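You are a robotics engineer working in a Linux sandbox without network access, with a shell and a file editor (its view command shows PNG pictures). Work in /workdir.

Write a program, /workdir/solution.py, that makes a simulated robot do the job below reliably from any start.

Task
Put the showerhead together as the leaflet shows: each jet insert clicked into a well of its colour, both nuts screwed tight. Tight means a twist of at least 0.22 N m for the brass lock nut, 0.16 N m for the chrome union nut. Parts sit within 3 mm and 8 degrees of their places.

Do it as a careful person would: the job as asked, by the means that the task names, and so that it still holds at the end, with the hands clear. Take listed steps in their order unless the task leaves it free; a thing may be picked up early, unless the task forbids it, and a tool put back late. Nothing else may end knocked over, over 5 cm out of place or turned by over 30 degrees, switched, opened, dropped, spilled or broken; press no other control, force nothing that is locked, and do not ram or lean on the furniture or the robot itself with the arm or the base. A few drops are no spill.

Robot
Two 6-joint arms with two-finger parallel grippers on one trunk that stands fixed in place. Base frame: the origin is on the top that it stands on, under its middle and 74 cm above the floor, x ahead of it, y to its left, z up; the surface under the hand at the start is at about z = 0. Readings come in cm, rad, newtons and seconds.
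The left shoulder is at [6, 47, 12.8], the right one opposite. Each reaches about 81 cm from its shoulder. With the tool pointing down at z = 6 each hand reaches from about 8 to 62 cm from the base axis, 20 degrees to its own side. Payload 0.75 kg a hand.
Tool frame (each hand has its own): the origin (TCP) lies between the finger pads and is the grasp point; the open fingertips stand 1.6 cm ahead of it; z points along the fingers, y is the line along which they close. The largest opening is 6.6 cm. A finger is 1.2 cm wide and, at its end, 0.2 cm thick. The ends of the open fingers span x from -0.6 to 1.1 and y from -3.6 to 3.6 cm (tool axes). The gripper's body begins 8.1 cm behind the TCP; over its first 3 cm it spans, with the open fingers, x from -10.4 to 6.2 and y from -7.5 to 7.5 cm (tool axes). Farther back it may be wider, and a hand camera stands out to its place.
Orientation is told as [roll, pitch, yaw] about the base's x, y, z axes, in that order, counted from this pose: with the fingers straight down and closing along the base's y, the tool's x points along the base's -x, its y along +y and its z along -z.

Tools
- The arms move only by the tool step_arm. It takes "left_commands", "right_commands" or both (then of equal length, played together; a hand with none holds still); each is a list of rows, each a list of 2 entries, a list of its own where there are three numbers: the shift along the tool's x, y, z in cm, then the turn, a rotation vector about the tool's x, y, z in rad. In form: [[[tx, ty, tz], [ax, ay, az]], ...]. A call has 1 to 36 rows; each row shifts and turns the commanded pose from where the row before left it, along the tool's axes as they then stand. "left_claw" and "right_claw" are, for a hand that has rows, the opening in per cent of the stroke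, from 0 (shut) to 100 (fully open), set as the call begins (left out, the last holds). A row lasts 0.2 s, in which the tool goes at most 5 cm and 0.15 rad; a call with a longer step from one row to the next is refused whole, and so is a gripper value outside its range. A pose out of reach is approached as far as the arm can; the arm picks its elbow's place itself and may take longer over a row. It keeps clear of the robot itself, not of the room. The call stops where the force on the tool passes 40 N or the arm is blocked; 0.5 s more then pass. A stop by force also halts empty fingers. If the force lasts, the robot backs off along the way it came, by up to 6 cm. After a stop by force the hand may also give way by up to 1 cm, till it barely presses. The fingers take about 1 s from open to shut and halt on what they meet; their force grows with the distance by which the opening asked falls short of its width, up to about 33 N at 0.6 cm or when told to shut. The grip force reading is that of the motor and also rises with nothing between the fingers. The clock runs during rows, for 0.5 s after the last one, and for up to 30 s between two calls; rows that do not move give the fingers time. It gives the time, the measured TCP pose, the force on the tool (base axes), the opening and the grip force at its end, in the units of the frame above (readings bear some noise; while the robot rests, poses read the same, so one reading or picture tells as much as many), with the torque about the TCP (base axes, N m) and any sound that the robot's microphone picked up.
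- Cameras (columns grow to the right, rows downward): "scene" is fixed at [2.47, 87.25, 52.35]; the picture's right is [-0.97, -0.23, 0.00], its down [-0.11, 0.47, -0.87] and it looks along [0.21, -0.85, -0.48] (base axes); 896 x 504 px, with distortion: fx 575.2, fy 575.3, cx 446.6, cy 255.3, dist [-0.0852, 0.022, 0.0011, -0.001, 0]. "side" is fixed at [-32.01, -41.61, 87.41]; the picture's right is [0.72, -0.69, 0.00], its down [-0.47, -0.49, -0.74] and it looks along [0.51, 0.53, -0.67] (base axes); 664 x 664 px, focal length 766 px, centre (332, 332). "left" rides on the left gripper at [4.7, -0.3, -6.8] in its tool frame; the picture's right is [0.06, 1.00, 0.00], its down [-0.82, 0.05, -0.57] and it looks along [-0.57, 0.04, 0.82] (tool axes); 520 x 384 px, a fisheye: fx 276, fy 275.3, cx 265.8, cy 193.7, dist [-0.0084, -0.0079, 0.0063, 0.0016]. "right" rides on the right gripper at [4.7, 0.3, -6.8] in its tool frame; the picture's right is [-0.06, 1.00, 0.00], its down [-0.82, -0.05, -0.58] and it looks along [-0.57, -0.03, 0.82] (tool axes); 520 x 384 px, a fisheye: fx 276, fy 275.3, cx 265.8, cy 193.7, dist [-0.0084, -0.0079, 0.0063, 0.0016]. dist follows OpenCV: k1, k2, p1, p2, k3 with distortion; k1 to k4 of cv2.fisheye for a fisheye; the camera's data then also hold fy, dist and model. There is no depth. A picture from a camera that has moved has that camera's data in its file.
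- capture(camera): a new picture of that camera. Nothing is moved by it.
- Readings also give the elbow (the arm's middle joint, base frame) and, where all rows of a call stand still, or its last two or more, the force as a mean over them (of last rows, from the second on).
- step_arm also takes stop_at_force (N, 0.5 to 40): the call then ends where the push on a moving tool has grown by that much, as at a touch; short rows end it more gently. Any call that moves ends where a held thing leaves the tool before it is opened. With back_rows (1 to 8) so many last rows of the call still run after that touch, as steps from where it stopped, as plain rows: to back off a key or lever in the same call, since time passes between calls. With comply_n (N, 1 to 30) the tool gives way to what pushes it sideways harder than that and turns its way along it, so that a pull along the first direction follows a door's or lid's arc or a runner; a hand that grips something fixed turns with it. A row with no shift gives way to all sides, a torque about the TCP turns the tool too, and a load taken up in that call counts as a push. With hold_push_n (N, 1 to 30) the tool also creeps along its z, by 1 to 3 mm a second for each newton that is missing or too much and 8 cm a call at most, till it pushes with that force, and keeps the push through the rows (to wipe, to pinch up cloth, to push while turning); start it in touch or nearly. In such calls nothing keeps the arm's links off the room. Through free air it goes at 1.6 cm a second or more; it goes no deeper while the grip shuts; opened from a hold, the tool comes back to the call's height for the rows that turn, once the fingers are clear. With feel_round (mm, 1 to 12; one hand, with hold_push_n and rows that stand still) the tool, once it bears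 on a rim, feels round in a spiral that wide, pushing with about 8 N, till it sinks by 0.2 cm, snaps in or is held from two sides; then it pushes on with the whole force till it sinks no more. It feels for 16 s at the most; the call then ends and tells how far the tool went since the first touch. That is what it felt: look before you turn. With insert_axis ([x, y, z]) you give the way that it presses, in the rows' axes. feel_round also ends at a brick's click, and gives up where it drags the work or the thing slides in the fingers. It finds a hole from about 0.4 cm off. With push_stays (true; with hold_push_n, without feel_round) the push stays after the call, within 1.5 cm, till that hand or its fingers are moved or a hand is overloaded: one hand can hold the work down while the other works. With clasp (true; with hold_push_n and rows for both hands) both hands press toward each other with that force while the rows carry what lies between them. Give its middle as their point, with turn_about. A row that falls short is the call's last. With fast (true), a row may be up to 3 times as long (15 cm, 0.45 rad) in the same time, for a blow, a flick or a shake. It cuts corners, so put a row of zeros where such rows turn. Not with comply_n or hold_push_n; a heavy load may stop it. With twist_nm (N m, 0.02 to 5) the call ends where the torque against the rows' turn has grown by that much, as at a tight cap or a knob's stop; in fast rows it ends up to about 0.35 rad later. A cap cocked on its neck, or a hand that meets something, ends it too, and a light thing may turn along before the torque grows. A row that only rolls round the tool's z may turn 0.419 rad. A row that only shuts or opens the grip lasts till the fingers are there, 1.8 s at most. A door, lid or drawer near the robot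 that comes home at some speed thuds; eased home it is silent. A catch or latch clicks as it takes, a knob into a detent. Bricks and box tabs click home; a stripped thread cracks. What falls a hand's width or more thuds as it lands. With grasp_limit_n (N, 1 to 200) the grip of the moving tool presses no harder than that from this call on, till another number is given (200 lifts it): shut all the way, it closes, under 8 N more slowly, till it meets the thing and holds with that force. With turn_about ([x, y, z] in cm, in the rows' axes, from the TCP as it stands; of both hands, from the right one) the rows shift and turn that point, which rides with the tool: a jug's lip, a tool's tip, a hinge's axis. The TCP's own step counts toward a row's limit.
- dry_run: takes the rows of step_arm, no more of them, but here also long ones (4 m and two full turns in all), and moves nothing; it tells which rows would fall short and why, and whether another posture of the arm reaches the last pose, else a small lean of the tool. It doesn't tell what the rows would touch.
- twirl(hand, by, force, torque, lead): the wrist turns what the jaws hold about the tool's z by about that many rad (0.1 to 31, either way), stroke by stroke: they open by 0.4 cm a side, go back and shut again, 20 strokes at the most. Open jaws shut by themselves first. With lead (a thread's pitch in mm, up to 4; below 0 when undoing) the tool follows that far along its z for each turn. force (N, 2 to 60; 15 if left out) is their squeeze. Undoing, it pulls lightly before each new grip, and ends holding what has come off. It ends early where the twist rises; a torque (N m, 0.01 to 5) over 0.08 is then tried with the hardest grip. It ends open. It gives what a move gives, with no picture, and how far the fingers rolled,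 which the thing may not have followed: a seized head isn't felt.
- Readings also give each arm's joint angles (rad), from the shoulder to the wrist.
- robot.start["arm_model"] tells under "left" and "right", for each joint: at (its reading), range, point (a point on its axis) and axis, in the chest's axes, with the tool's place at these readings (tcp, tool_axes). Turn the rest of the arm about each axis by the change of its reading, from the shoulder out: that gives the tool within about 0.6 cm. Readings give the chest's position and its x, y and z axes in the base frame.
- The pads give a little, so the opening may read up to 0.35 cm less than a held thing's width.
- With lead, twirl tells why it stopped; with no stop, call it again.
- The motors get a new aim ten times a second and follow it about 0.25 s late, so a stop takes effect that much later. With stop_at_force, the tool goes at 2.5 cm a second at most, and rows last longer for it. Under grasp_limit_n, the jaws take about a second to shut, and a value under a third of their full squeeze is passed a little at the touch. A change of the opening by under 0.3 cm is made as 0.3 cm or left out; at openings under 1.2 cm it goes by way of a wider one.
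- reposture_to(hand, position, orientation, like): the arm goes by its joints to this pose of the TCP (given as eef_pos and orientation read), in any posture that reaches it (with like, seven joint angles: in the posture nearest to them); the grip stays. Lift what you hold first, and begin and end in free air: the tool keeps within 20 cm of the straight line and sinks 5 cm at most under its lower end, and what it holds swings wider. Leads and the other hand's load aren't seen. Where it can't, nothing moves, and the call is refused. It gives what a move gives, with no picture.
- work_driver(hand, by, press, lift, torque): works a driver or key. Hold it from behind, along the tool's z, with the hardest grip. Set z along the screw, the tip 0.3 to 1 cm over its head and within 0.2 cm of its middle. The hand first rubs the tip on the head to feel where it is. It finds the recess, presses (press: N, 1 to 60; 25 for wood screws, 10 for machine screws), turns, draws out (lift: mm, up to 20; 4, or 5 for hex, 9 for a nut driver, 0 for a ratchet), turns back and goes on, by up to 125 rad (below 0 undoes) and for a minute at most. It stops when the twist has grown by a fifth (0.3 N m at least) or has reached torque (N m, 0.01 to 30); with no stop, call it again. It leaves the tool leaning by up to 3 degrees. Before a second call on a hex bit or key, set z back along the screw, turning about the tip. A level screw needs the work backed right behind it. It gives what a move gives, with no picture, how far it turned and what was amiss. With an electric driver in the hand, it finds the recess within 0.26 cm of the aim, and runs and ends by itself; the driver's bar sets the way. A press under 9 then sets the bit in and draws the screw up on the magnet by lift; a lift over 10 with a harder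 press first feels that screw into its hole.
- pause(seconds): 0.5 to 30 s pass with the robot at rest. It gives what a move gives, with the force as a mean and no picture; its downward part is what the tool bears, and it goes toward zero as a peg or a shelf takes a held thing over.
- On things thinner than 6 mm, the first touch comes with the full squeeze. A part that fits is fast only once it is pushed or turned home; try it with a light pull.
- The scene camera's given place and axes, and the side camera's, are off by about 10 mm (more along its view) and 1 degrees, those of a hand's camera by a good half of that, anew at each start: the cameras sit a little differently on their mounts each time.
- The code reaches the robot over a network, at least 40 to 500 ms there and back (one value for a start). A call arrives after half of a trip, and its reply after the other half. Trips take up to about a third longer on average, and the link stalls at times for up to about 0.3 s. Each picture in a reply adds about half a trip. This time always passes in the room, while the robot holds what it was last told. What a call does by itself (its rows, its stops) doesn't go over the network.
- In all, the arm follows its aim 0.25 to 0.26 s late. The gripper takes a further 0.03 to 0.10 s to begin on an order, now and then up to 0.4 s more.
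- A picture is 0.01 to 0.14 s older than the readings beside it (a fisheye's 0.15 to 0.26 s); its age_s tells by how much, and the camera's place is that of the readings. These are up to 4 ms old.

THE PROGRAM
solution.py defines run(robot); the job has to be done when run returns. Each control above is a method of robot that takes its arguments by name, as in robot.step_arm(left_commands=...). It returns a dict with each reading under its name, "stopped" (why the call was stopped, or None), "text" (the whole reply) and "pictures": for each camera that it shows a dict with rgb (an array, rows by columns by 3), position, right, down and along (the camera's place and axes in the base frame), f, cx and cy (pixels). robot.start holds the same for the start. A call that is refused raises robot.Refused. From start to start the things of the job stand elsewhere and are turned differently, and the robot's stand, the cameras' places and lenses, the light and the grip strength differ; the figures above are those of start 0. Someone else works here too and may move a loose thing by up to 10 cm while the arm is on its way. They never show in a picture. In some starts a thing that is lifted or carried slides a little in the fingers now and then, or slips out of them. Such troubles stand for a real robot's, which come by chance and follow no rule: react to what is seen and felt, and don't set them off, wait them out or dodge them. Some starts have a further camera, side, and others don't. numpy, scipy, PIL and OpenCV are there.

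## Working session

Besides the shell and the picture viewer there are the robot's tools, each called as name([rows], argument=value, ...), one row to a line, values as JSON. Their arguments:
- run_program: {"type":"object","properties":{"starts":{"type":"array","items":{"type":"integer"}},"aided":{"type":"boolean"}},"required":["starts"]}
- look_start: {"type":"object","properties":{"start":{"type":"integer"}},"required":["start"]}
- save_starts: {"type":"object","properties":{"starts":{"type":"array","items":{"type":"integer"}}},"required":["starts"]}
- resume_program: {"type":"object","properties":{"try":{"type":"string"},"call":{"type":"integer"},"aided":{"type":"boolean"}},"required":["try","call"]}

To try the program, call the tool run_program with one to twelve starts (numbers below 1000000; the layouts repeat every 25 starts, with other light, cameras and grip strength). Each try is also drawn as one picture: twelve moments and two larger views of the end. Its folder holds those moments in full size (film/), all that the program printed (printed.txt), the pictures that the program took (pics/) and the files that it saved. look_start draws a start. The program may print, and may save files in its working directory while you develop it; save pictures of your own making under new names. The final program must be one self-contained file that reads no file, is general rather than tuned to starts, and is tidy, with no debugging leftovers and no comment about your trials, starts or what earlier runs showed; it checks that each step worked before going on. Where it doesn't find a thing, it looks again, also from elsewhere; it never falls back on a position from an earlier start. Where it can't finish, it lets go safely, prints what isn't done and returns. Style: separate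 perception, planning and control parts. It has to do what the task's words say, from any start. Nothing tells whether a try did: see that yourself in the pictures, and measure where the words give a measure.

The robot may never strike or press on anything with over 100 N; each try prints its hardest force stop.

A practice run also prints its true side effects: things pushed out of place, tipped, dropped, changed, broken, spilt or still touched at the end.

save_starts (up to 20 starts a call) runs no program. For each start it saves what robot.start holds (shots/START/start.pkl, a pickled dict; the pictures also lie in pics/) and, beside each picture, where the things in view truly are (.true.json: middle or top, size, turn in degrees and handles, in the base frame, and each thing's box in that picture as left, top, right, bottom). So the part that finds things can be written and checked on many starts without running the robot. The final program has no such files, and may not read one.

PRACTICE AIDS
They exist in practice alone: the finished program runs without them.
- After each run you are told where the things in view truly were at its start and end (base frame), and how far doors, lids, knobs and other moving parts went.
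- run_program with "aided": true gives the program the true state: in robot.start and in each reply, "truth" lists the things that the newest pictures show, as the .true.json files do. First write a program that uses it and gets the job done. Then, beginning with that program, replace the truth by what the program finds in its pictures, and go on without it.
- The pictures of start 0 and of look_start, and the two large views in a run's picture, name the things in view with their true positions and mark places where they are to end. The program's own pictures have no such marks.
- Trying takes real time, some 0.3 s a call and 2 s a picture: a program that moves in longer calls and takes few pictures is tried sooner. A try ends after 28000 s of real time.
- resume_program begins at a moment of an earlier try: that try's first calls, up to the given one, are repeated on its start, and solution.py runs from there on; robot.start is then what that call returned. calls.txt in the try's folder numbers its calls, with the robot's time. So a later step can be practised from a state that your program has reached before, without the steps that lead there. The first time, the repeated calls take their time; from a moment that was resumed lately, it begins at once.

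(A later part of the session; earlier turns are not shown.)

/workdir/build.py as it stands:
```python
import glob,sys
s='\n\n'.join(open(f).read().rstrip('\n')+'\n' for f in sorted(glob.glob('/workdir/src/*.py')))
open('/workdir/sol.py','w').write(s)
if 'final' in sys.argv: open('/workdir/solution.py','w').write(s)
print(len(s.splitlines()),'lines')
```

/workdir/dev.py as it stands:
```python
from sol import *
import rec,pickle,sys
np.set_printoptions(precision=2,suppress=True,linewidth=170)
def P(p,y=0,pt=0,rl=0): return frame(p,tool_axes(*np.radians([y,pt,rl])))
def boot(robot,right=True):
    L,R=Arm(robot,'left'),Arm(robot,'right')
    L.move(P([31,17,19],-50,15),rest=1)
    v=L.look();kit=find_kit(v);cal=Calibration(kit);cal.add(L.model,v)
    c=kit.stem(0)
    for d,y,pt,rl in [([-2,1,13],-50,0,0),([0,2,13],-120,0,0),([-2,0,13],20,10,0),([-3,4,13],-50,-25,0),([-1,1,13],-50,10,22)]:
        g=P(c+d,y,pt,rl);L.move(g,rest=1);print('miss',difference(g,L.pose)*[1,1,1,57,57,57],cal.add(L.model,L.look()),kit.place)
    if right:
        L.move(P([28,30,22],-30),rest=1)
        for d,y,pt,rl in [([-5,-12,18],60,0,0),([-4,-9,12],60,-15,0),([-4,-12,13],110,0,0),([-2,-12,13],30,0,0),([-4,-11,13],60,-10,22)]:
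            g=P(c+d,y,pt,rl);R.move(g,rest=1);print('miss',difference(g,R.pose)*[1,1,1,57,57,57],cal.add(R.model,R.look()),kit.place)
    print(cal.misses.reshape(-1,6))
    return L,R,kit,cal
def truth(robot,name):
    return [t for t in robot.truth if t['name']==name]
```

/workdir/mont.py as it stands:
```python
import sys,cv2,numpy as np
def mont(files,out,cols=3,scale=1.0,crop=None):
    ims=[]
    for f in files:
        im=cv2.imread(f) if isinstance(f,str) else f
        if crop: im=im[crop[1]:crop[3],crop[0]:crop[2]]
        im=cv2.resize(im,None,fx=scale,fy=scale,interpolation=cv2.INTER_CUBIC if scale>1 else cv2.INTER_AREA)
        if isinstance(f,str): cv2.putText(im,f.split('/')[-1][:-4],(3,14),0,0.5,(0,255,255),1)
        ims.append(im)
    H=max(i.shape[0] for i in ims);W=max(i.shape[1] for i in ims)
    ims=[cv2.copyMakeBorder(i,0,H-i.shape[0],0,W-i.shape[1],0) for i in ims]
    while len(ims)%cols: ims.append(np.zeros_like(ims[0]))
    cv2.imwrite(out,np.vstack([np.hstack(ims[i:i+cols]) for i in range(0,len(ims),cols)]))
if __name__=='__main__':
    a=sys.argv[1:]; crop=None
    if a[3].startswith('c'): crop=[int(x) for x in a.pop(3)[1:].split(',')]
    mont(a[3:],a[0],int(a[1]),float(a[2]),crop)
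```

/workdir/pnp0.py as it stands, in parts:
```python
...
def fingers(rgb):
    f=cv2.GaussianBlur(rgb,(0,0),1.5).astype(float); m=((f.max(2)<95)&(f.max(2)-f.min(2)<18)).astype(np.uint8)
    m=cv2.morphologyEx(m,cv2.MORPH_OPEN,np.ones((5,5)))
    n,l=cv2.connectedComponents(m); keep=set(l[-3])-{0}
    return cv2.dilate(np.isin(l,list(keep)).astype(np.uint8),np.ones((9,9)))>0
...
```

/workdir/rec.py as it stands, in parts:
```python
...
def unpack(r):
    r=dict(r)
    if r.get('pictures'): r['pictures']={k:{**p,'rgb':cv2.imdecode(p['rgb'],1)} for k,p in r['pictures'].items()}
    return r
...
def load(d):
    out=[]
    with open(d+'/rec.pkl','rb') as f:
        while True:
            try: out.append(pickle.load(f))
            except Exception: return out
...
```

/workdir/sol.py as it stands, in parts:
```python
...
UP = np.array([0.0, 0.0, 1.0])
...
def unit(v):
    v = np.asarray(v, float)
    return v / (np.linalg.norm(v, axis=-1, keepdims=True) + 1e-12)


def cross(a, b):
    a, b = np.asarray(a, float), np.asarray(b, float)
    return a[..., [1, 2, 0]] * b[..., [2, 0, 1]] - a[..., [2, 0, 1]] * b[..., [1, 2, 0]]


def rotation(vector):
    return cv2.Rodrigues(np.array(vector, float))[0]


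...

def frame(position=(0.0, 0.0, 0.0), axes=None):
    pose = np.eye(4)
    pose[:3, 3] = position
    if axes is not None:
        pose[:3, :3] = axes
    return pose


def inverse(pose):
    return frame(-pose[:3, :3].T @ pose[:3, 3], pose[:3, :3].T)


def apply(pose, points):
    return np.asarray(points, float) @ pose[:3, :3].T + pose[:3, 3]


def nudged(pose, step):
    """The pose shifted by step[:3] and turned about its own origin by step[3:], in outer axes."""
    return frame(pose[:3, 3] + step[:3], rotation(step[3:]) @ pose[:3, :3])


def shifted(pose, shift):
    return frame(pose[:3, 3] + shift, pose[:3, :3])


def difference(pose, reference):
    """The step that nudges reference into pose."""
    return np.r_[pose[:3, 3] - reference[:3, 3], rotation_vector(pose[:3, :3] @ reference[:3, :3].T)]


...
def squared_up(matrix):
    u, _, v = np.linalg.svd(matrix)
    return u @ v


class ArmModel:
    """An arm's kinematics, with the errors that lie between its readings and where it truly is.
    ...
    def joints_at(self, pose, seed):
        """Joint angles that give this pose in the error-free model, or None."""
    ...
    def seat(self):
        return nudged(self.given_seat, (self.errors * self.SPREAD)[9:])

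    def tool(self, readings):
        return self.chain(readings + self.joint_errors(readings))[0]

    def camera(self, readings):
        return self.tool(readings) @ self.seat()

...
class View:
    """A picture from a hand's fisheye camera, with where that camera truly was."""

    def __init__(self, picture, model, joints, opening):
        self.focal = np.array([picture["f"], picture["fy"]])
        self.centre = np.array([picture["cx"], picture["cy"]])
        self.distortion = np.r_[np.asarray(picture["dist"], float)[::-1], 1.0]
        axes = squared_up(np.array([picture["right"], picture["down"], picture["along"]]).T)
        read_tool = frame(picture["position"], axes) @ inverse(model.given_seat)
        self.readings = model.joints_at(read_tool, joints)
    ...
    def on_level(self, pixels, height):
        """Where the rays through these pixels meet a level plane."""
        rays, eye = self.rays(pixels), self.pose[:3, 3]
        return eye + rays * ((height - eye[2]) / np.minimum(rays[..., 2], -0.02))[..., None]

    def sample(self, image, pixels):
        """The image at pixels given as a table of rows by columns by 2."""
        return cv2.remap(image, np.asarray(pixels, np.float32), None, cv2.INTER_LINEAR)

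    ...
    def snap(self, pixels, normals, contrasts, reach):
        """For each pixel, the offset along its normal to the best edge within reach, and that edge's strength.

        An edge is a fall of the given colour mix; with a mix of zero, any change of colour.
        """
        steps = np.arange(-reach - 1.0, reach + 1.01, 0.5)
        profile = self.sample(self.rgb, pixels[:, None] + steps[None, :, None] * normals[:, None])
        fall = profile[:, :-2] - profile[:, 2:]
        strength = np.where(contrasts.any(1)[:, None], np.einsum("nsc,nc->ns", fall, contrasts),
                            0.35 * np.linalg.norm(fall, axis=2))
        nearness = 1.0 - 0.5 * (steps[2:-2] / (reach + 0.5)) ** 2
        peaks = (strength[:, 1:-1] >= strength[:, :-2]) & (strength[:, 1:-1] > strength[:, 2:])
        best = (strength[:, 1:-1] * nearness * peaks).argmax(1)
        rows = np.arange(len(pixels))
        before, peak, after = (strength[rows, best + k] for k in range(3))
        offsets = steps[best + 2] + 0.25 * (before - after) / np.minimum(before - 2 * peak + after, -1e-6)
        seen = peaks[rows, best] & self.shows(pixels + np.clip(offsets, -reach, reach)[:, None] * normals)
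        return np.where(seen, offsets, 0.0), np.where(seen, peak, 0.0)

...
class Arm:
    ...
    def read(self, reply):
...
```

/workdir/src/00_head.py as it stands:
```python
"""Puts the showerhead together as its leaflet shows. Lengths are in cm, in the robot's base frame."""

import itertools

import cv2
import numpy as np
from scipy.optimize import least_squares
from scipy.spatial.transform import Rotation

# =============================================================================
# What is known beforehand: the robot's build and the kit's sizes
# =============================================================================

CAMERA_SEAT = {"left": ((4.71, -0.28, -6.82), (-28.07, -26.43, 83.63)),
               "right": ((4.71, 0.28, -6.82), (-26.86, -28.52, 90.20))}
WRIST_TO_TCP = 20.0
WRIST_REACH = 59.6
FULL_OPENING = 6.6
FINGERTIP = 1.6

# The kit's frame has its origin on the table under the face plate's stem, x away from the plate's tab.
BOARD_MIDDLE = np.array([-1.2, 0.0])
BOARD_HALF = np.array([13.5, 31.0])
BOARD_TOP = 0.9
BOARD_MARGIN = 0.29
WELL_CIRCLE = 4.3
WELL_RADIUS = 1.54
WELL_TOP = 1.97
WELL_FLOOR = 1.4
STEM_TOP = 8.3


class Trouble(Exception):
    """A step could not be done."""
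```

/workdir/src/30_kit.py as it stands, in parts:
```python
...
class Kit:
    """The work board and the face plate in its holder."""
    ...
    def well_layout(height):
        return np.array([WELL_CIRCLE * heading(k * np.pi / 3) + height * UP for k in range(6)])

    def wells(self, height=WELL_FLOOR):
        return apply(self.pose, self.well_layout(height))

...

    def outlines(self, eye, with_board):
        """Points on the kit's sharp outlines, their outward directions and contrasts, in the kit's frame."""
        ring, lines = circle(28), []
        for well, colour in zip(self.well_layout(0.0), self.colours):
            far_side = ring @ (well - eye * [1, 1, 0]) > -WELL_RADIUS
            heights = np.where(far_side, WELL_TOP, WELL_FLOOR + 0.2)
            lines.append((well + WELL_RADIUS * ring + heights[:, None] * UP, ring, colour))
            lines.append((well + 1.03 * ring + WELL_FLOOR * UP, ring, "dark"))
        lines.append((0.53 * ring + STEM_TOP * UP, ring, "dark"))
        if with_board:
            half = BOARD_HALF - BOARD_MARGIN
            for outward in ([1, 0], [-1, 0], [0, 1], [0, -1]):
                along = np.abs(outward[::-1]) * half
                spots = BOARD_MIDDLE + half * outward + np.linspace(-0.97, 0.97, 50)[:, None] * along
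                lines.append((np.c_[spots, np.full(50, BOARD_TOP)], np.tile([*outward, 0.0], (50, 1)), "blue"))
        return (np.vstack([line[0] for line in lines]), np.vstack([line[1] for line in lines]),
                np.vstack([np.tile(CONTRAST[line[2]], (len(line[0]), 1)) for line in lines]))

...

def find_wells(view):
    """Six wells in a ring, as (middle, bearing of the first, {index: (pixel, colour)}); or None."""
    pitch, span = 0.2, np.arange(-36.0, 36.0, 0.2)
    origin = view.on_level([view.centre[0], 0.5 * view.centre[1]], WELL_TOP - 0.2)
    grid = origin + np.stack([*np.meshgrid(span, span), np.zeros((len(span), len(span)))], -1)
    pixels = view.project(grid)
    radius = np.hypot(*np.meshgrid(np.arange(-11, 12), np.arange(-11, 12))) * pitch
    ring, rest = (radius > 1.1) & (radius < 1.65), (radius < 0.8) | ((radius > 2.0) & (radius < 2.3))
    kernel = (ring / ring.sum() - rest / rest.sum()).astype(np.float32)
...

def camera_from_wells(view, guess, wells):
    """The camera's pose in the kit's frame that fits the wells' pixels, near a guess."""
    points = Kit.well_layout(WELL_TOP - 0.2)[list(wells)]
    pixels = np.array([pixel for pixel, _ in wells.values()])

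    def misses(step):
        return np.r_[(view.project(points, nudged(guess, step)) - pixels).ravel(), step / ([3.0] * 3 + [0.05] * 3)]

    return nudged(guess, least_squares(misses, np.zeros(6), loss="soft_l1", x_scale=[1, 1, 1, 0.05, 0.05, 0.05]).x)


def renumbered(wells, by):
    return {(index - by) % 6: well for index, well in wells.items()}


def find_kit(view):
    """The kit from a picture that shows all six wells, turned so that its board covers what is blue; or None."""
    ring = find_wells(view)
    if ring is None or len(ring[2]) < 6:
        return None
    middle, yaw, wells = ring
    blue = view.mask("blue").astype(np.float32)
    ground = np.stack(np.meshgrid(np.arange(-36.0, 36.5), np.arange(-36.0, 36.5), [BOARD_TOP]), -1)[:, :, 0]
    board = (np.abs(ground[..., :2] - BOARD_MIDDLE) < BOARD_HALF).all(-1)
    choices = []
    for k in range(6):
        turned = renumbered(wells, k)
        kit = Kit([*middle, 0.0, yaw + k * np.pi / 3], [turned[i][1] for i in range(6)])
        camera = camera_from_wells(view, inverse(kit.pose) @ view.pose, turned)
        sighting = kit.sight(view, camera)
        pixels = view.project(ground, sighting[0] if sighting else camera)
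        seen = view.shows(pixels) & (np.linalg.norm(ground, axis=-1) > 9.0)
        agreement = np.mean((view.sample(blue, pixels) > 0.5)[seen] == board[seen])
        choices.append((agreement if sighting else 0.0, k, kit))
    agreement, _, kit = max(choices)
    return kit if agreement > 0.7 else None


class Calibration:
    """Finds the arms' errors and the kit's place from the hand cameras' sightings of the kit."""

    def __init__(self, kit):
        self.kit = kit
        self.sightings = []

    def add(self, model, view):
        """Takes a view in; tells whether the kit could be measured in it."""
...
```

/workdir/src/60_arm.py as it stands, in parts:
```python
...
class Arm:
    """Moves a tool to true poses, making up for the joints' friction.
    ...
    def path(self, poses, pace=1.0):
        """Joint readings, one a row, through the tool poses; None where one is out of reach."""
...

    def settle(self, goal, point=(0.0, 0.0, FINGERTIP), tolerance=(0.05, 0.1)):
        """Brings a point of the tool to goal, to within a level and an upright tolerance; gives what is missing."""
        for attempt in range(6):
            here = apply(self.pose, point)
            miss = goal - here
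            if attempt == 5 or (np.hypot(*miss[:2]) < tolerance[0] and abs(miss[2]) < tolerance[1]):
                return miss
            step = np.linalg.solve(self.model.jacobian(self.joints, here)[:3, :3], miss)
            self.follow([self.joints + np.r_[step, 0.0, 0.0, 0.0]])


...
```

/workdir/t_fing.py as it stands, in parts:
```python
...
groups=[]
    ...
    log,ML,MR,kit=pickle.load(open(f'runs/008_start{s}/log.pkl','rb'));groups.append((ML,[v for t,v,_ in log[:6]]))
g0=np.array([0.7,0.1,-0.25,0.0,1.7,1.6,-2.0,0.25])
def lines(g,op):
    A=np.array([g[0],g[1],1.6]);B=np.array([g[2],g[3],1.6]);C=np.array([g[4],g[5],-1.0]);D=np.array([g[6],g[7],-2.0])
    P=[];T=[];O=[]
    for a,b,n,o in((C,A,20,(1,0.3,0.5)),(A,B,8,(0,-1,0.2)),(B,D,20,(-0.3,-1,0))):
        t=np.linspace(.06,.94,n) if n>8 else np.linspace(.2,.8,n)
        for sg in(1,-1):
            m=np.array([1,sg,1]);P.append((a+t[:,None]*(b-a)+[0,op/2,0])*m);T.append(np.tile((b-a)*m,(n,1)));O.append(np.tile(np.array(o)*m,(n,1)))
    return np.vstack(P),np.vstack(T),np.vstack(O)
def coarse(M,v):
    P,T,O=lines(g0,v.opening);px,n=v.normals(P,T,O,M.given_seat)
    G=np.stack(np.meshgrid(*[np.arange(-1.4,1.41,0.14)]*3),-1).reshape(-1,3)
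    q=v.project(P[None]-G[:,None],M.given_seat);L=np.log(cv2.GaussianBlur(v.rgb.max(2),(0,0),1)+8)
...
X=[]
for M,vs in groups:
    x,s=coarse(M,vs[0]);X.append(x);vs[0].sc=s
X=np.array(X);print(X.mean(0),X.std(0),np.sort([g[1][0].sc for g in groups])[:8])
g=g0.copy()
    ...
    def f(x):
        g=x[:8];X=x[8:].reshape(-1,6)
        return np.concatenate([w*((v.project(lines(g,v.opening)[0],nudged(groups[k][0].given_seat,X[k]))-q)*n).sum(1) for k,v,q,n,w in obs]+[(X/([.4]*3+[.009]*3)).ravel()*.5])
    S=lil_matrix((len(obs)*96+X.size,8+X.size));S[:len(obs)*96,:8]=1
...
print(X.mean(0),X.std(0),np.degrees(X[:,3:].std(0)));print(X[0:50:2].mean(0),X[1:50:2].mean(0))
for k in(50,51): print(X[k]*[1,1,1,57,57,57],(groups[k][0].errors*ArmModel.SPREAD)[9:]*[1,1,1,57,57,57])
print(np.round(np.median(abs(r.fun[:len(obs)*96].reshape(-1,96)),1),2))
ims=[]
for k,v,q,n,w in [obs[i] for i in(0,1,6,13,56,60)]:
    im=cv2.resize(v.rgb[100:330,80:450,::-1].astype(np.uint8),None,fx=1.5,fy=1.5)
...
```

View /workdir/v/a.png

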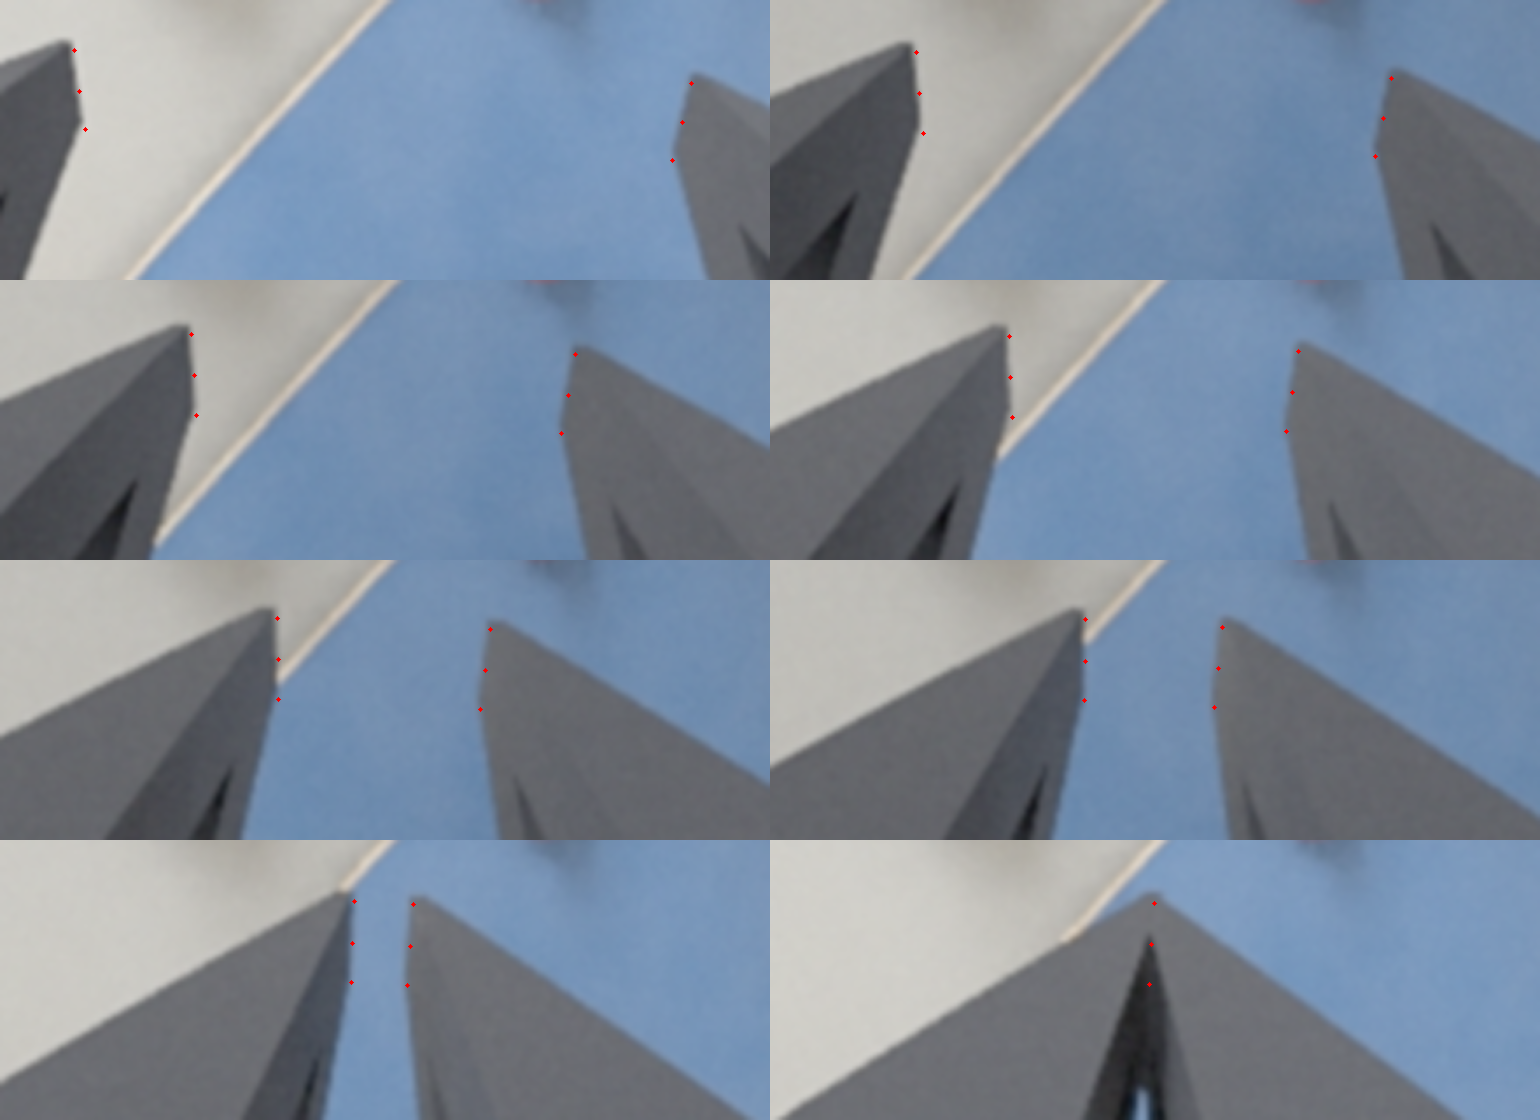

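```bash
cd /workdir && python3 - <<'E'
import re
s=open('t_fing.py').read()
s=s.replace("g0=np.array([0.7,0.1,-0.25,0.0,1.7,1.6,-2.0,0.25])","g0=np.array([0.83,0.1,-0.17,0.0,1.5,1.3,-1.7,0.35])\nprint({(tuple(v[0].focal),tuple(v[0].centre)) for M,v in groups}.__len__())\nALL=len(sys.argv)>1\nif ALL: g0=np.array(eval(sys.argv[1]))\nelse: groups=groups[50:]")
s=s.replace("(A,B,8,(0,-1,0.2))","(A*[1,0,1]+[0,g[3],0],B,8,(0,-1,0.2))")
s=s.replace("x,s=coarse(M,vs[0]);X.append(x);vs[0].sc=s","x,s=coarse(M,vs[0]);X.append(x if ALL else (M.errors*M.SPREAD)[9:]);vs[0].sc=s")
s=s.replace("X=np.array(X);","X=np.array(X);X0=X*(not ALL);")
s=s.replace("(X/([.4]*3+[.009]*3)).ravel()*.5","((X-X0)/([.4 if ALL else .03]*3+[.009 if ALL else .002]*3)).ravel()*.5")
s=s.replace("for k in(50,51)","for k in(-2,-1)").replace("(0,1,6,13,56,60)","(0,1,5,-6,-3,-1)")
open('t_fing.py','w').write(s)
E
python3 t_fing.py | tee /tmp/o; G=$(grep '^2 ' /tmp/o | tail -1 | sed 's/^2 //; s/\].*/]/'); python3 t_fing.py "$G"
```

```text
1
[ 0.62  0.14 -0.43 -0.   -0.    0.  ] [0.17 0.07 0.1  0.   0.   0.  ] [0.59 0.59]
6 [0.862, 0.175, -0.13, -0.01, 1.437, 1.172, -1.505, 0.379] 0.1612056584437378
5 [0.858, 0.178, -0.124, -0.012, 1.437, 1.194, -1.49, 0.37] 0.15095597640311514
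4 [0.857, 0.184, -0.127, -0.013, 1.434, 1.206, -1.466, 0.364] 0.14450605413579257
3 [0.857, 0.189, -0.122, -0.013, 1.431, 1.215, -1.454, 0.36] 0.1279532829632592
2 [0.856, 0.193, -0.126, -0.013, 1.427, 1.227, -1.44, 0.356] 0.12998066605480435
2 [0.856, 0.196, -0.122, -0.013, 1.424, 1.232, -1.435, 0.355] 0.12526455934797992
[ 0.63  0.14 -0.42 -0.   -0.    0.  ] [0.17 0.08 0.08 0.   0.   0.  ] [0.09 0.21 0.27]
[ 0.8   0.22 -0.34 -0.    0.   -0.  ] [ 0.46  0.06 -0.5  -0.01 -0.    0.01]
[ 0.8   0.22 -0.34 -0.13  0.19 -0.15] [ 0.79  0.21 -0.33 -0.02  0.15 -0.15]
[ 0.46  0.06 -0.5  -0.31 -0.24  0.38] [ 0.45  0.08 -0.53 -0.36 -0.25  0.41]
[0.11 0.1  0.11 0.12 0.09 0.17 0.12 0.09 0.18 0.17 0.13 0.16]
1
[ 0.1   0.01 -0.01  0.    0.    0.  ] [0.43 0.35 0.47 0.   0.   0.  ] [0.51 0.53 0.55 0.55 0.55 0.57 0.57 0.57]
6 [0.856, 0.196, -0.122, -0.013, 1.424, 1.232, -1.435, 0.355] 1.1758957132006107
5 [0.856, 0.196, -0.122, -0.013, 1.424, 1.232, -1.435, 0.355] 1.1728652151117864
4 [0.856, 0.196, -0.122, -0.013, 1.424, 1.232, -1.435, 0.355] 1.1555331839748795
3 [0.856, 0.196, -0.122, -0.013, 1.424, 1.232, -1.435, 0.355] 1.0196473534918333
2 [0.859, 0.205, -0.122, -0.015, 1.424, 1.236, -1.436, 0.353] 0.2201927852829501
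2 [0.861, 0.214, -0.105, -0.027, 1.422, 1.23, -1.431, 0.347] 0.17730652380527379
[ 0.1   0.01 -0.03 -0.   -0.   -0.  ] [0.44 0.36 0.49 0.   0.   0.  ] [0.2  0.12 0.16]
[ 0.23 -0.07 -0.13 -0.   -0.    0.  ] [-0.06  0.08  0.09  0.   -0.   -0.  ]
[ 0.71  0.27 -0.07  0.08  0.03  0.01] [ 0.79  0.21 -0.33 -0.02  0.15 -0.15]
[ 0.42  0.02 -0.46 -0.33 -0.05  0.04] [ 0.45  0.08 -0.53 -0.36 -0.25  0.41]
[0.13 0.25 0.32 0.21 0.25 0.32 0.09 0.23 0.18 0.17 0.12 0.2  0.12 0.1  0.17 0.18 0.35 0.16 0.14 0.15 0.15 0.14 0.17 0.15 0.15 0.23 0.14 0.28 0.14 0.12 0.05 0.22 0.14
 0.02 0.14 0.12 0.16 0.16 0.1  0.31 0.11 0.11 0.2  0.17 0.26 0.12 0.17 0.29 0.26 0.08 0.39 0.41 0.6  0.45 0.34 0.26 0.28 0.18 0.21 0.21 0.15 0.24]
```

```bash
cd /workdir
python3 - <<'E'
s=open('/workdir/src/00_head.py').read()
s=s.replace('''FINGERTIP = 1.6
''','''FINGERTIP = np.array([0.33, 0.0, 1.6])
# Cuts through a finger: z, least and most x, and how far its two faces lie outside the opening.
FINGER = np.array([[1.6, -0.16, 0.82, 0.0, 0.2], [-1.0, -1.12, 1.38, 0.25, 1.23], [-2.0, -1.47, 1.65, 0.355, 1.7],
                   [-3.9, -2.6, 2.1, 0.45, 2.6], [-4.9, -3.3, 2.9, 0.5, 2.9], [-6.0, -3.2, 2.8, 0.5, 2.9],
                   [-8.0, -2.7, 2.3, 0.5, 2.9]])
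''')
open('/workdir/src/00_head.py','w').write(s)
s=open('/workdir/src/60_arm.py').read()
s=s.replace("point=(0.0, 0.0, FINGERTIP)","point=FINGERTIP")
open('/workdir/src/60_arm.py','w').write(s)
E
cat > src/20_pictures.py <<'E'
# =============================================================================
# Perception: pictures, and fitting outlines to them
# =============================================================================

# Mixes of red, green and blue that are higher on a paint than on what lies around it.
CONTRAST = {"green": (-0.5, 1.0, -0.5), "orange": (0.7, -0.1, -0.6), "red": (0.8, -0.6, -0.2),
            "brass": (0.55, 0.25, -0.8), "blue": (-0.8, 0.0, 0.8), "dark": (-0.2, -0.2, -0.2),
            "white": (0.3, 0.2, 0.1), "metal": (0.0, 0.0, 0.0)}
# Hue range in degrees and least saturation.
COLOURS = {"green": (95, 170, 0.27), "orange": (14, 33, 0.47), "red": (-20, 14, 0.42),
           "brass": (27, 75, 0.45), "blue": (190, 235, 0.2)}

Outline = namedtuple("Outline", "points tangents outwards contrasts")
Fit = namedtuple("Fit", "pose information matched share")


class View:
    """A picture from a hand's fisheye camera, with where that camera truly was."""

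    def __init__(self, picture, model, joints, opening):
        self.focal = np.array([picture["f"], picture["fy"]])
        self.centre = np.array([picture["cx"], picture["cy"]])
        self.distortion = np.r_[np.asarray(picture["dist"], float)[::-1], 1.0]
        axes = squared_up(np.array([picture["right"], picture["down"], picture["along"]]).T)
        read_tool = frame(picture["position"], axes) @ inverse(model.given_seat)
        self.model = model
        self.readings = model.joints_at(read_tool, joints)
        self.opening = opening
        self.rgb = cv2.GaussianBlur(np.asarray(picture["rgb"], np.float32), (0, 0), 0.7)
        self.size = np.array(self.rgb.shape[1::-1])
        hsv = cv2.cvtColor(cv2.GaussianBlur(self.rgb, (0, 0), 0.6) / 255, cv2.COLOR_RGB2HSV)
        self.hue, self.saturation, self.value = (hsv[..., 0] + 60) % 360 - 60, hsv[..., 1], hsv[..., 2]
        self.relocate()

    def relocate(self):
        """Takes up the arm's latest calibration, and marks the pixels that show neither fingers nor dark corners."""
        self.tool = self.model.tool(self.readings)
        self.pose = self.tool @ self.model.seat()
        self.eye = self.pose[:3, 3]
        self.clear = np.zeros(self.value.shape, np.uint8)
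        cv2.circle(self.clear, tuple(int(c) for c in self.centre), int(1.02 * self.focal[0]), 1, -1)
        for finger in finger_corners(self.opening):
            for piece in zip(finger, finger[1:]):
                hull = cv2.convexHull(np.rint(self.project(apply(self.tool, np.vstack(piece)))).astype(np.int32))
                cv2.fillConvexPoly(self.clear, hull, 0)
        self.clear = cv2.erode(self.clear, np.ones((7, 7)), borderValue=0)

    def project(self, points):
        local = (np.asarray(points, float) - self.eye) @ self.pose[:3, :3]
        off_axis = np.hypot(local[..., 0], local[..., 1]) + 1e-12
        angle = np.minimum(np.arctan2(off_axis, local[..., 2]), 1.5)
        scale = angle * np.polyval(self.distortion, angle ** 2) / off_axis
        return local[..., :2] * scale[..., None] * self.focal + self.centre

    def rays(self, pixels):
        flat = (np.asarray(pixels, float) - self.centre) / self.focal
        bent = angle = np.linalg.norm(flat, axis=-1) + 1e-12
        for _ in range(3):
            angle = bent / np.polyval(self.distortion, angle ** 2)
        local = np.concatenate([flat * (np.sin(angle) / bent)[..., None], np.cos(angle)[..., None]], -1)
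        return local @ self.pose[:3, :3].T

    def on_level(self, pixels, height):
        """Where the rays through these pixels meet a level plane."""
        rays = self.rays(pixels)
        return self.eye + rays * ((height - self.eye[2]) / np.minimum(rays[..., 2], -0.02))[..., None]

    @staticmethod
    def sample(image, pixels):
        """The image at pixels given as a table of rows by columns by 2."""
        return cv2.remap(image, np.asarray(pixels, np.float32), None, cv2.INTER_LINEAR)

    def shows(self, points):
        """Which points are in the picture and not behind a finger."""
        index = np.clip(np.rint(self.project(points)).astype(int), 0, self.size - 1)
        local = apply(inverse(self.tool), points)
        between_fingers = (np.abs(local[..., 1]) < self.opening / 2 + 0.03) & (np.abs(local[..., 2]) < 2.5)
        return (self.clear[index[..., 1], index[..., 0]] > 0) | (between_fingers & (np.abs(local[..., 0]) < 3))

    def mask(self, colour):
        low, high, saturation = COLOURS[colour]
        return (self.hue > low) & (self.hue < high) & (self.saturation > saturation) & (self.value > 0.08)

    def normals(self, outline):
        """An outline's pixels, and its outward normals in the picture."""
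        pixels = self.project(outline.points)
        along = unit(self.project(outline.points + 0.01 * outline.tangents) - pixels)
        normals = np.c_[along[:, 1], -along[:, 0]]
        side = ((self.project(outline.points + 0.01 * outline.outwards) - pixels) * normals).sum(1)
        return pixels, normals * np.where(side < 0, -1.0, 1.0)[:, None]

    def snap(self, pixels, normals, contrasts, reach):
        """For each pixel, the offset along its normal to the best edge within reach, and that edge's strength.

        An edge is a fall of the given colour mix; with a mix of zero, any change of colour.
        """
        steps = np.arange(-reach - 1.0, reach + 1.01, 0.5)
        profile = self.sample(self.rgb, pixels[:, None] + steps[None, :, None] * normals[:, None])
        fall = profile[:, :-2] - profile[:, 2:]
        strength = np.where(contrasts.any(1)[:, None], np.einsum("nsc,nc->ns", fall, contrasts),
                            0.35 * np.linalg.norm(fall, axis=2))
        nearness = 1.0 - 0.5 * (steps[2:-2] / (reach + 0.5)) ** 2
        peaks = (strength[:, 1:-1] >= strength[:, :-2]) & (strength[:, 1:-1] > strength[:, 2:])
        best = (strength[:, 1:-1] * nearness * peaks).argmax(1)
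        rows = np.arange(len(pixels))
        before, peak, after = (strength[rows, best + k] for k in range(3))
        offsets = steps[best + 2] + 0.25 * (before - after) / np.minimum(before - 2 * peak + after, -1e-6)
        return np.where(peaks[rows, best], offsets, 0.0), np.where(peaks[rows, best], peak, 0.0)


def circle(count):
    angles = (np.arange(count) + 0.5) * 2 * np.pi / count
    return np.c_[np.cos(angles), np.sin(angles), np.zeros(count)]


def finger_corners(opening):
    """The corners of each cut through each finger, in the tool's frame."""
    cuts = np.array([[[x, opening / 2 + y, z] for x in (back, front) for y in (inner, outer)]
                     for z, back, front, inner, outer in FINGER])
    return cuts, cuts * [1, -1, 1]


def seen_part(view, pose, outline):
    """An outline given in a thing's own frame, placed at its pose and cut down to what the view shows."""
    points = apply(pose, outline.points)
    seen = view.shows(points)
    return Outline(points[seen], outline.tangents[seen] @ pose[:3, :3].T, outline.outwards[seen] @ pose[:3, :3].T,
                   outline.contrasts[seen])


def edge_equations(view, outline, origin, reach):
    """Offsets from an outline to the picture's edges, their strengths, and their slopes by a nudge about origin."""
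    if len(outline.points) == 0:
        return np.zeros((0, 8))
    pixels, normals = view.normals(outline)
    slopes = np.array([((view.project(outline.points + 1e-3 * axis) - pixels) * normals).sum(1) / 1e-3
                       for axis in np.eye(3)]).T
    return np.c_[np.transpose(view.snap(pixels, normals, outline.contrasts, reach)),
                 slopes, cross(outline.points - origin, slopes)]


def align(views, outline_at, pose, reaches, doubts=None):
    """Moves a thing's pose until its outline lies on the edges in the views.

    outline_at(view, pose) gives the outline. doubts(pose) gives what speaks against a pose
    beforehand, as numbers in units of their spread. reaches are the search widths in pixels.
    """
    damping = np.diag([0.3] * 3 + [10.0] * 3)
    for reach in reaches:
        table = np.vstack([edge_equations(view, outline_at(view, pose), pose[:3, 3], reach) for view in views])
        offsets, strengths, slopes = table[:, 0], table[:, 1], table[:, 2:]
        known, pull = damping, np.zeros(6)
        if doubts is not None:
            doubt = doubts(pose)
            change = np.array([(doubts(nudged(pose, 1e-4 * step)) - doubt) / 1e-4 for step in np.eye(6)]).T
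            known, pull = damping + change.T @ change, -change.T @ doubt
        step, spread = np.zeros(6), max(0.5, reach / 3)
        for _ in range(4):
            weights = np.clip((strengths - 1.5) / 4.0, 0, 1) / (spread ** 2 + (offsets - slopes @ step) ** 2) / 3
            information = slopes.T @ (weights[:, None] * slopes) + known
            step = np.linalg.solve(information, slopes.T @ (weights * offsets) + pull)
        pose = nudged(pose, step)
    matched = int(((strengths > 2.5) & (np.abs(offsets - slopes @ step) < 1.0)).sum())
    return Fit(pose, information, matched, matched / max(len(offsets), 1))
E
python3 - <<'E'
s=open('/workdir/src/00_head.py').read()
s=s.replace("import itertools\n","import itertools\nfrom collections import namedtuple\n")
open('/workdir/src/00_head.py','w').write(s)
s=open('/workdir/src/30_kit.py').read()
a=s.index("    def outlines(self");b=s.index("def find_wells")
s=s[:a]+'''    def wells_outline(self, view, pose):
        eye, ring, lines = apply(inverse(pose), view.eye), circle(28), []
        for well, colour in zip(self.well_layout(0.0), self.colours):
            far_side = ring @ (well - eye * [1, 1, 0]) > -WELL_RADIUS
            heights = np.where(far_side, WELL_TOP, WELL_FLOOR + 0.2)
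            lines.append((well + WELL_RADIUS * ring + heights[:, None] * UP, ring, colour))
            lines.append((well + 1.03 * ring + WELL_FLOOR * UP, ring, "dark"))
        lines.append((0.53 * ring + STEM_TOP * UP, ring, "dark"))
        return seen_part(view, pose, level_outline(lines))

    def whole_outline(self, view, pose):
        half, lines = BOARD_HALF - BOARD_MARGIN, []
        for outward in ([1, 0], [-1, 0], [0, 1], [0, -1]):
            spots = BOARD_MIDDLE + half * outward + np.linspace(-0.97, 0.97, 50)[:, None] * np.abs(outward[::-1]) * half
            lines.append((np.c_[spots, np.full(50, BOARD_TOP)], np.tile([*outward, 0.0], (50, 1)), "blue"))
        return Outline(*map(np.vstack, zip(self.wells_outline(view, pose), seen_part(view, pose, level_outline(lines)))))

    def sight(self, view, guess):
        """The kit's pose as a view shows it, or None."""
        fit = align([view], self.wells_outline, guess, (4, 5, 3), lambda pose: difference(pose, guess)[3:] / 0.03)
        if fit.matched < 100:
            return None
        fit = align([view], self.whole_outline, fit.pose, (10, 6, 3, 2))
        return fit if fit.share > 0.55 else None


def level_outline(lines):
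    """An outline from level lines, each given as points, outward directions and the paint inside."""
    outwards = np.vstack([line[1] for line in lines])
    return Outline(np.vstack([line[0] for line in lines]), cross(UP, outwards), outwards,
                   np.vstack([np.tile(CONTRAST[line[2]], (len(line[0]), 1)) for line in lines]))


def fingers_outline(view, tool):
    """The edges of the open fingers that stand out against what lies behind them."""
    lines = []
    for cuts, side in zip(finger_corners(view.opening), (1, -1)):
        for start, end, count, outward in ((cuts[1, 3], cuts[0, 3], 20, (1, 0.3 * side, 0.5)),
                                           (cuts[0, 2], cuts[0, 0], 8, (0, -side, 0.2)),
                                           (cuts[0, 0], cuts[2, 0], 20, (-0.3, -side, 0))):
            lines.append([np.linspace(start, end, count + 4)[2:-2]]
                         + [np.tile(row, (count, 1)) for row in (end - start, outward, CONTRAST["dark"])])
    points, tangents, outwards, contrasts = map(np.vstack, zip(*lines))
    return Outline(apply(tool, points), tangents @ tool[:3, :3].T, outwards @ tool[:3, :3].T, contrasts)


def sight_fingers(view):
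    """The tool's pose as its own camera shows it, or None."""
    outline = fingers_outline(view, view.tool)
    shifts = np.stack(np.meshgrid(*[np.arange(-1.5, 1.51, 0.15)] * 3), -1).reshape(-1, 1, 3)
    pixels, normals = view.project(outline.points + shifts), view.normals(outline)[1]
    brightness = np.log(view.value + 0.03)
    rises = view.sample(brightness, pixels + 4 * normals) - view.sample(brightness, pixels - 4 * normals)
    guess = shifted(view.tool, shifts[np.clip(rises, -0.6, 0.6).mean(1).argmax(), 0])
    fit = align([view], fingers_outline, guess, (5, 4, 3, 2), lambda pose: difference(pose, guess)[3:] / 0.01)
    return fit if fit.share > 0.6 else None


'''+s[b:]
a=s.index("def camera_from_wells");b=s.index("def renumbered")
s=s[:a]+'''def pose_from_wells(view, guess, wells):
    """The kit's pose that fits the wells' pixels, near a guess."""
    points = Kit.well_layout(WELL_TOP - 0.2)[list(wells)]
    pixels = np.array([pixel for pixel, _ in wells.values()])

    def misses(step):
        return np.r_[(view.project(apply(nudged(guess, step), points)) - pixels).ravel(), step / ([3.0] * 3 + [0.05] * 3)]

    return nudged(guess, least_squares(misses, np.zeros(6), loss="soft_l1", x_scale=[1, 1, 1, 0.05, 0.05, 0.05]).x)


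'''+s[b:]
a=s.index("        camera = camera_from_wells");b=s.index("    agreement, _, kit")
s=s[:a]+'''        fit = kit.sight(view, pose_from_wells(view, kit.pose, turned))
        if fit is not None:
            points = apply(fit.pose, ground)
            seen = view.shows(points) & (np.linalg.norm(ground, axis=-1) > 9.0)
            choices.append((np.mean((view.sample(blue, view.project(points)) > 0.5)[seen] == board[seen]), k, kit))
'''+s[b:]
s=s.replace("max(choices)","max(choices, default=(0.0, 0, None))")
a=s.index("class Calibration")
s=s[:a]+'''class Sighting:
    """A fitted pose as it lay before the camera, and how sure each of its six numbers is."""

    def __init__(self, view, fit, floor):
        self.model, self.readings, self.camera, self.pose = view.model, view.readings, view.pose, fit.pose
        self.whiten = np.linalg.inv(np.linalg.cholesky(np.linalg.inv(fit.information) + np.diag(floor) ** 2))

    def misses(self, in_camera):
        return self.whiten @ difference(self.camera @ in_camera, self.pose)


class Calibration:
    """Finds the arms' errors and the kit's place from what the hand cameras show of the kit and the fingers."""

    def __init__(self):
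        self.kit = None
        self.of_kit, self.of_fingers = [], []

    def add_fingers(self, view):
        fit = sight_fingers(view)
        if fit is not None:
            self.of_fingers.append(Sighting(view, fit, [0.03] * 3 + [0.02] * 3))
            self.solve()
            view.relocate()
        return fit is not None

    def add_kit(self, view):
        self.kit = self.kit or find_kit(view)
        if self.kit is None:
            return False
        guess, ring = self.kit.pose, find_wells(view)
        if ring is not None:
            guess = pose_from_wells(view, guess, renumbered(ring[2], round((self.kit.place[3] - ring[1]) / (np.pi / 3))))
        fit = self.kit.sight(view, guess)
        if fit is not None:
            self.of_kit.append(Sighting(view, fit, [0.025] * 3 + [0.0015] * 3))
            self.solve()
            view.relocate()
        return fit is not None

    def solve(self):
        models = list(dict.fromkeys(sighting.model for sighting in self.of_kit + self.of_fingers))
        kit, count = self.kit or Kit(np.zeros(4), []), len(ArmModel.SPREAD)

        def misses(values):
            kit.place = values[:4].copy()
            for k, model in enumerate(models):
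                model.errors = values[4 + k * count:][:count].copy()
            return np.concatenate([s.misses(inverse(s.model.camera(s.readings)) @ kit.pose) for s in self.of_kit]
                                  + [s.misses(inverse(s.model.seat())) for s in self.of_fingers]
                                  + [values[4:], [values[2] / 0.1], (values[:4] - start[:4]) / 100])

        start = np.concatenate([kit.place] + [model.errors for model in models])
        values = least_squares(misses, start, loss="soft_l1", f_scale=3.0, x_scale="jac", max_nfev=12).x
        self.misses = misses(values)[:6 * len(self.of_kit + self.of_fingers)]
'''
open('/workdir/src/30_kit.py','w').write(s)
E
cat > t_cal.py <<'E'
from dev import *
import time
def views_of(s):
    import os
    if os.path.exists(f'runs/{s}/rec.pkl'):
        L=rec.load('runs/'+s);st=L[0][2];M={h:ArmModel(st,h) for h in('left','right')};last=st
        for n,k,r in L[1:]:
            if n=='capture':
                h=k['camera'];yield 'cal',View(rec.unpack(r)['pictures'][h],M[h],np.array(last[h+'_joint angles'])[M[h].used],last[h+'_gripper_width']),r.get('truth')
            elif 'left_eef_pos' in r: last=r
    else:
        d=pickle.load(open(f'runs/{s}/log.pkl','rb'));M={h:ArmModel(d['start'],h) for h in('left','right')}
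        for e in d['log'][1:]:
            h=e['h'];yield e['tag'],View(e['pic'],M[h],np.array(e['r'][h+'_joint angles'])[M[h].used],6.6),e['truth']
def calibrated(s,nmax=99,quiet=True,lens=None):
    cal=Calibration();oks='';out=[];M={}
    for tag,v,t in views_of(s):
        if lens: lens(v)
        out.append((tag,v,t))
        if tag not in('','cal') or len(oks)>=nmax: continue
        if v.model not in M: M[v.model]=cal.add_fingers(v)
        oks+=str(int(cal.add_kit(v)))
    for _,v,_ in out: v.relocate()
    if not quiet:
        print(s,oks,list(M.values()),cal.kit.place,np.sqrt((cal.misses.reshape(-1,6)**2).mean(1)).round(1))
        for m in M: e=m.errors*ArmModel.SPREAD;print('  ',np.degrees(e[:6]),e[6:9]*1000,e[9:12],np.degrees(e[12:]))
    return cal,out
if __name__=='__main__':
  for s in ('005_start13','005_start4','005_start7','007_start1','007_start13','008_start5','008_start10'):
    t=time.time();calibrated(s,11 if '008' in s else 99,False)
E
python3 build.py; time python3 t_cal.py
```

```text
749 lines
005_start13 11111111111111111111110100 [True, True] [34.27  9.95 -0.01  6.28] [0.4 0.6 0.4 0.3 0.3 0.3 0.5 0.3 0.3 0.3 0.4 0.7 0.5 0.6 0.6 0.4 0.4 0.5 0.9 0.8 1.5 0.6 0.7 0.2 0.4]
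   [ 0.42  0.05  0.36 -0.8  -0.45  0.56] [-0.16 -1.03 -1.85] [-0.15  0.23  0.  ] [ 0.06 -0.33 -0.15]
   [ 0.03 -0.82  0.18  0.54 -0.91  2.53] [ 0.94  1.57 -2.24] [-0.34  0.24  0.04] [ 0.34 -0.71  0.38]
005_start4 11111111111111010110010100 [True, True] [33.69  9.59  0.06  6.29] [ 0.4  0.5  0.4  0.4  0.2  0.2  0.4  0.5  0.5  0.6  0.7  0.8  0.6  1.2 10.8  0.4  0.5  0.5  1.9  0.3  0.5]
   [-0.94  0.08 -0.2   3.19  1.81  0.67] [-0.12 -0.87 -0.74] [ 0.45 -0.12 -0.29] [ 0.29 -0.43 -0.16]
   [ 1.53  1.4   0.33 -4.7   0.96 -2.21] [-3.22 -0.59 -1.34] [-0.76  0.15  0.68] [-0.05 -0.26 -0.38]
005_start7 11111111111111111111110100 [True, True] [34.3   9.73  0.21  6.28] [0.8 0.7 0.5 0.3 0.4 0.8 0.7 0.6 0.4 0.4 0.5 0.5 0.8 0.6 0.8 1.2 0.5 0.5 1.  0.4 1.8 0.9 0.8 0.4 0.4]
   [-1.18 -0.61  0.14  3.63 -0.11  1.04] [ 0.64 -0.67 -1.25] [ 0.58 -0.06 -0.67] [-0.04 -0.03 -0.21]
   [-1.   -0.99  0.51  1.76  0.84 -0.17] [ 1.26 -1.67 -4.63] [-0.05  0.18  0.3 ] [-0.11  0.62 -0.18]
007_start1 1111111101111111 [True, True] [34.   10.03  0.08  0.  ] [0.4 0.3 0.4 0.3 0.3 0.3 0.5 0.3 0.2 0.5 0.3 0.3 0.6 0.5 0.4 0.4 0.4]
   [-0.74 -0.14 -0.02  1.72  0.86 -0.22] [ 0.17 -0.56 -0.55] [0.51 0.09 0.84] [-0.25 -0.09 -0.  ]
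   [-0.44 -0.91  0.81  1.41 -0.37 -2.4 ] [ 0.86 -0.33 -3.4 ] [-0.58  0.59 -0.55] [ 0.27 -0.21 -0.52]
007_start13 1111111111111111 [True, True] [34.31 10.02  0.01 -0.  ] [0.3 0.4 0.3 0.1 0.4 0.4 0.3 0.5 0.5 0.3 0.6 0.5 0.3 0.6 0.5 0.5 0.3 0.3]
   [ 0.35 -0.16  0.18 -0.82 -0.42  0.55] [ 0.2   0.29 -2.05] [-0.16  0.24  0.  ] [ 0.11 -0.36 -0.14]
   [ 0.01 -0.19  0.3   0.55 -0.83  2.43] [-0.28 -0.33 -3.93] [-0.36  0.22  0.05] [ 0.33 -0.7   0.36]
008_start5 11111111111 [True, True] [34.12 10.18  0.01  0.01] [0.3 0.7 1.  0.4 0.3 0.5 0.3 0.4 0.2 0.6 0.4 0.3 0.4]
   [ 0.44  0.4  -0.23 -2.02  0.41  0.49] [-0.26  0.57 -0.13] [ 0.79  0.22 -0.35] [-0.    0.17 -0.15]
   [ 0.75  0.42 -0.54 -1.44 -0.07 -4.53] [ 0.28 -0.36  0.74] [-0.37 -0.55  0.78] [ 0.45 -0.27 -0.51]
008_start10 11111111111 [True, True] [33.84 10.04  0.04  0.01] [0.3 0.5 0.5 0.4 0.9 0.3 0.4 0.2 0.6 0.4 0.4 0.2 0.3]
   [-1.19 -0.28  0.1   2.65  1.18 -1.91] [ 0.08  0.69 -0.29] [ 0.45  0.06 -0.53] [-0.37 -0.24  0.39]
   [ 0.19 -0.07 -0.2  -0.47  0.91  0.87] [ 0.47 -0.27  0.1 ] [ 0.31  0.4  -0.42] [ 0.36 -0.49  0.16]
real	0m58.636s
user	0m58.161s
sys	0m0.832s
```

```bash
cd /workdir && cat > t_lens.py <<'E'
from t_cal import *
for s in ('005_start13','005_start4','005_start7','007_start1','008_start10'):
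    cal,out=calibrated(s,11 if '008' in s else 15)
    vs=[v for t,v,_ in out if t in('','cal') and v.model is out[0][1].model][:12]
    obs=[]
    for v in vs:
        f=cal.kit.sight(v,cal.kit.pose)
        if f is None: continue
        o=cal.kit.whole_outline(v,f.pose);px,n=v.normals(o);off,st=v.snap(px,n,o.contrasts,2)
        k=(st>4)&(abs(off)<1);obs.append((v,f.pose[:3,3],o.points[k],(px+off[:,None]*n)[k],n[k],o.contrasts[k]))
    f0,c0,d0=vs[0].focal.copy(),vs[0].centre.copy(),vs[0].distortion.copy()
    def res(x):
        r=[]
        for i,(v,o,P,q,n,c) in enumerate(obs):
            v.focal=f0*(1+x[0]);v.centre=c0+x[1:3];v.distortion=d0+[0,0,0,x[3],0];st=x[5+6*i:11+6*i]
            r.append(((v.project((P-o)@rotation(st[3:]).T+o+st[:3])-q)*n).sum(1)+x[4]*(c[:,0]==-.8))
        return np.concatenate(r)
    r=least_squares(res,np.zeros(5+6*len(obs)),loss='soft_l1',f_scale=.3,x_scale='jac',max_nfev=10)
    print(s,np.round(r.x[:5],4).tolist(),np.sqrt(np.diag(np.linalg.inv(r.jac.T@r.jac)))[:5].round(4)*.4,res(0*r.x).std().round(3),r.fun.std().round(3))
E
time python3 t_lens.py
```

```text
005_start13 [-0.0004, 0.0477, 0.3658, -0.0007, 0.1028] [0.   0.45 0.28 0.   0.05] 0.283 0.282
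005_start4 [0.0026, 0.1994, 0.1579, -0.0016, 0.0075] [0.   0.55 0.28 0.   0.05] 0.305 0.305
005_start7 [-0.001, 0.0303, 0.2086, 0.0005, 0.0915] [0.   0.53 0.29 0.   0.05] 0.278 0.278
007_start1 [-0.0029, -0.1847, 0.2925, 0.0007, 0.1331] [0.   0.62 0.32 0.   0.06] 0.291 0.289
008_start10 [-0.0004, 0.5701, 0.0974, 0.0002, 0.0218] [0.   0.44 0.34 0.   0.06] 0.296 0.296
real	0m30.576s
user	0m33.151s
sys	0m0.484s
```

```bash
cd /workdir && python3 - <<'E'
from t_cal import *
from mont import mont
D={}
for s in('007_start1','007_start13'):
    cal,out=calibrated(s);D[s]=(cal,out)
pickle.dump(D,open('/tmp/D.pkl','wb'))
ims=[]
for s,names in(('007_start1',('brass swivel',)),('007_start13',('green jet insert','orange jet insert','brass swivel'))):
    cal,out=D[s]
    for i,(tag,v,T) in enumerate(out):
        if tag in names:
            t=min([t for t in T if t['name']==tag],key=lambda t:np.linalg.norm(t['centre']-v.tool[:3,3]));p=v.project(t['centre']).astype(int)
            im=cv2.getRectSubPix(v.rgb[...,::-1].astype(np.uint8),(130,130),tuple(map(float,p)));im=cv2.resize(im,None,fx=2,fy=2,interpolation=cv2.INTER_CUBIC);cv2.putText(im,f'{s[4:]} {i}',(3,14),0,.5,(0,255,255));ims.append(im)
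mont(ims[:24],'v/a.png',6)
E
```

```text
(no output)
```

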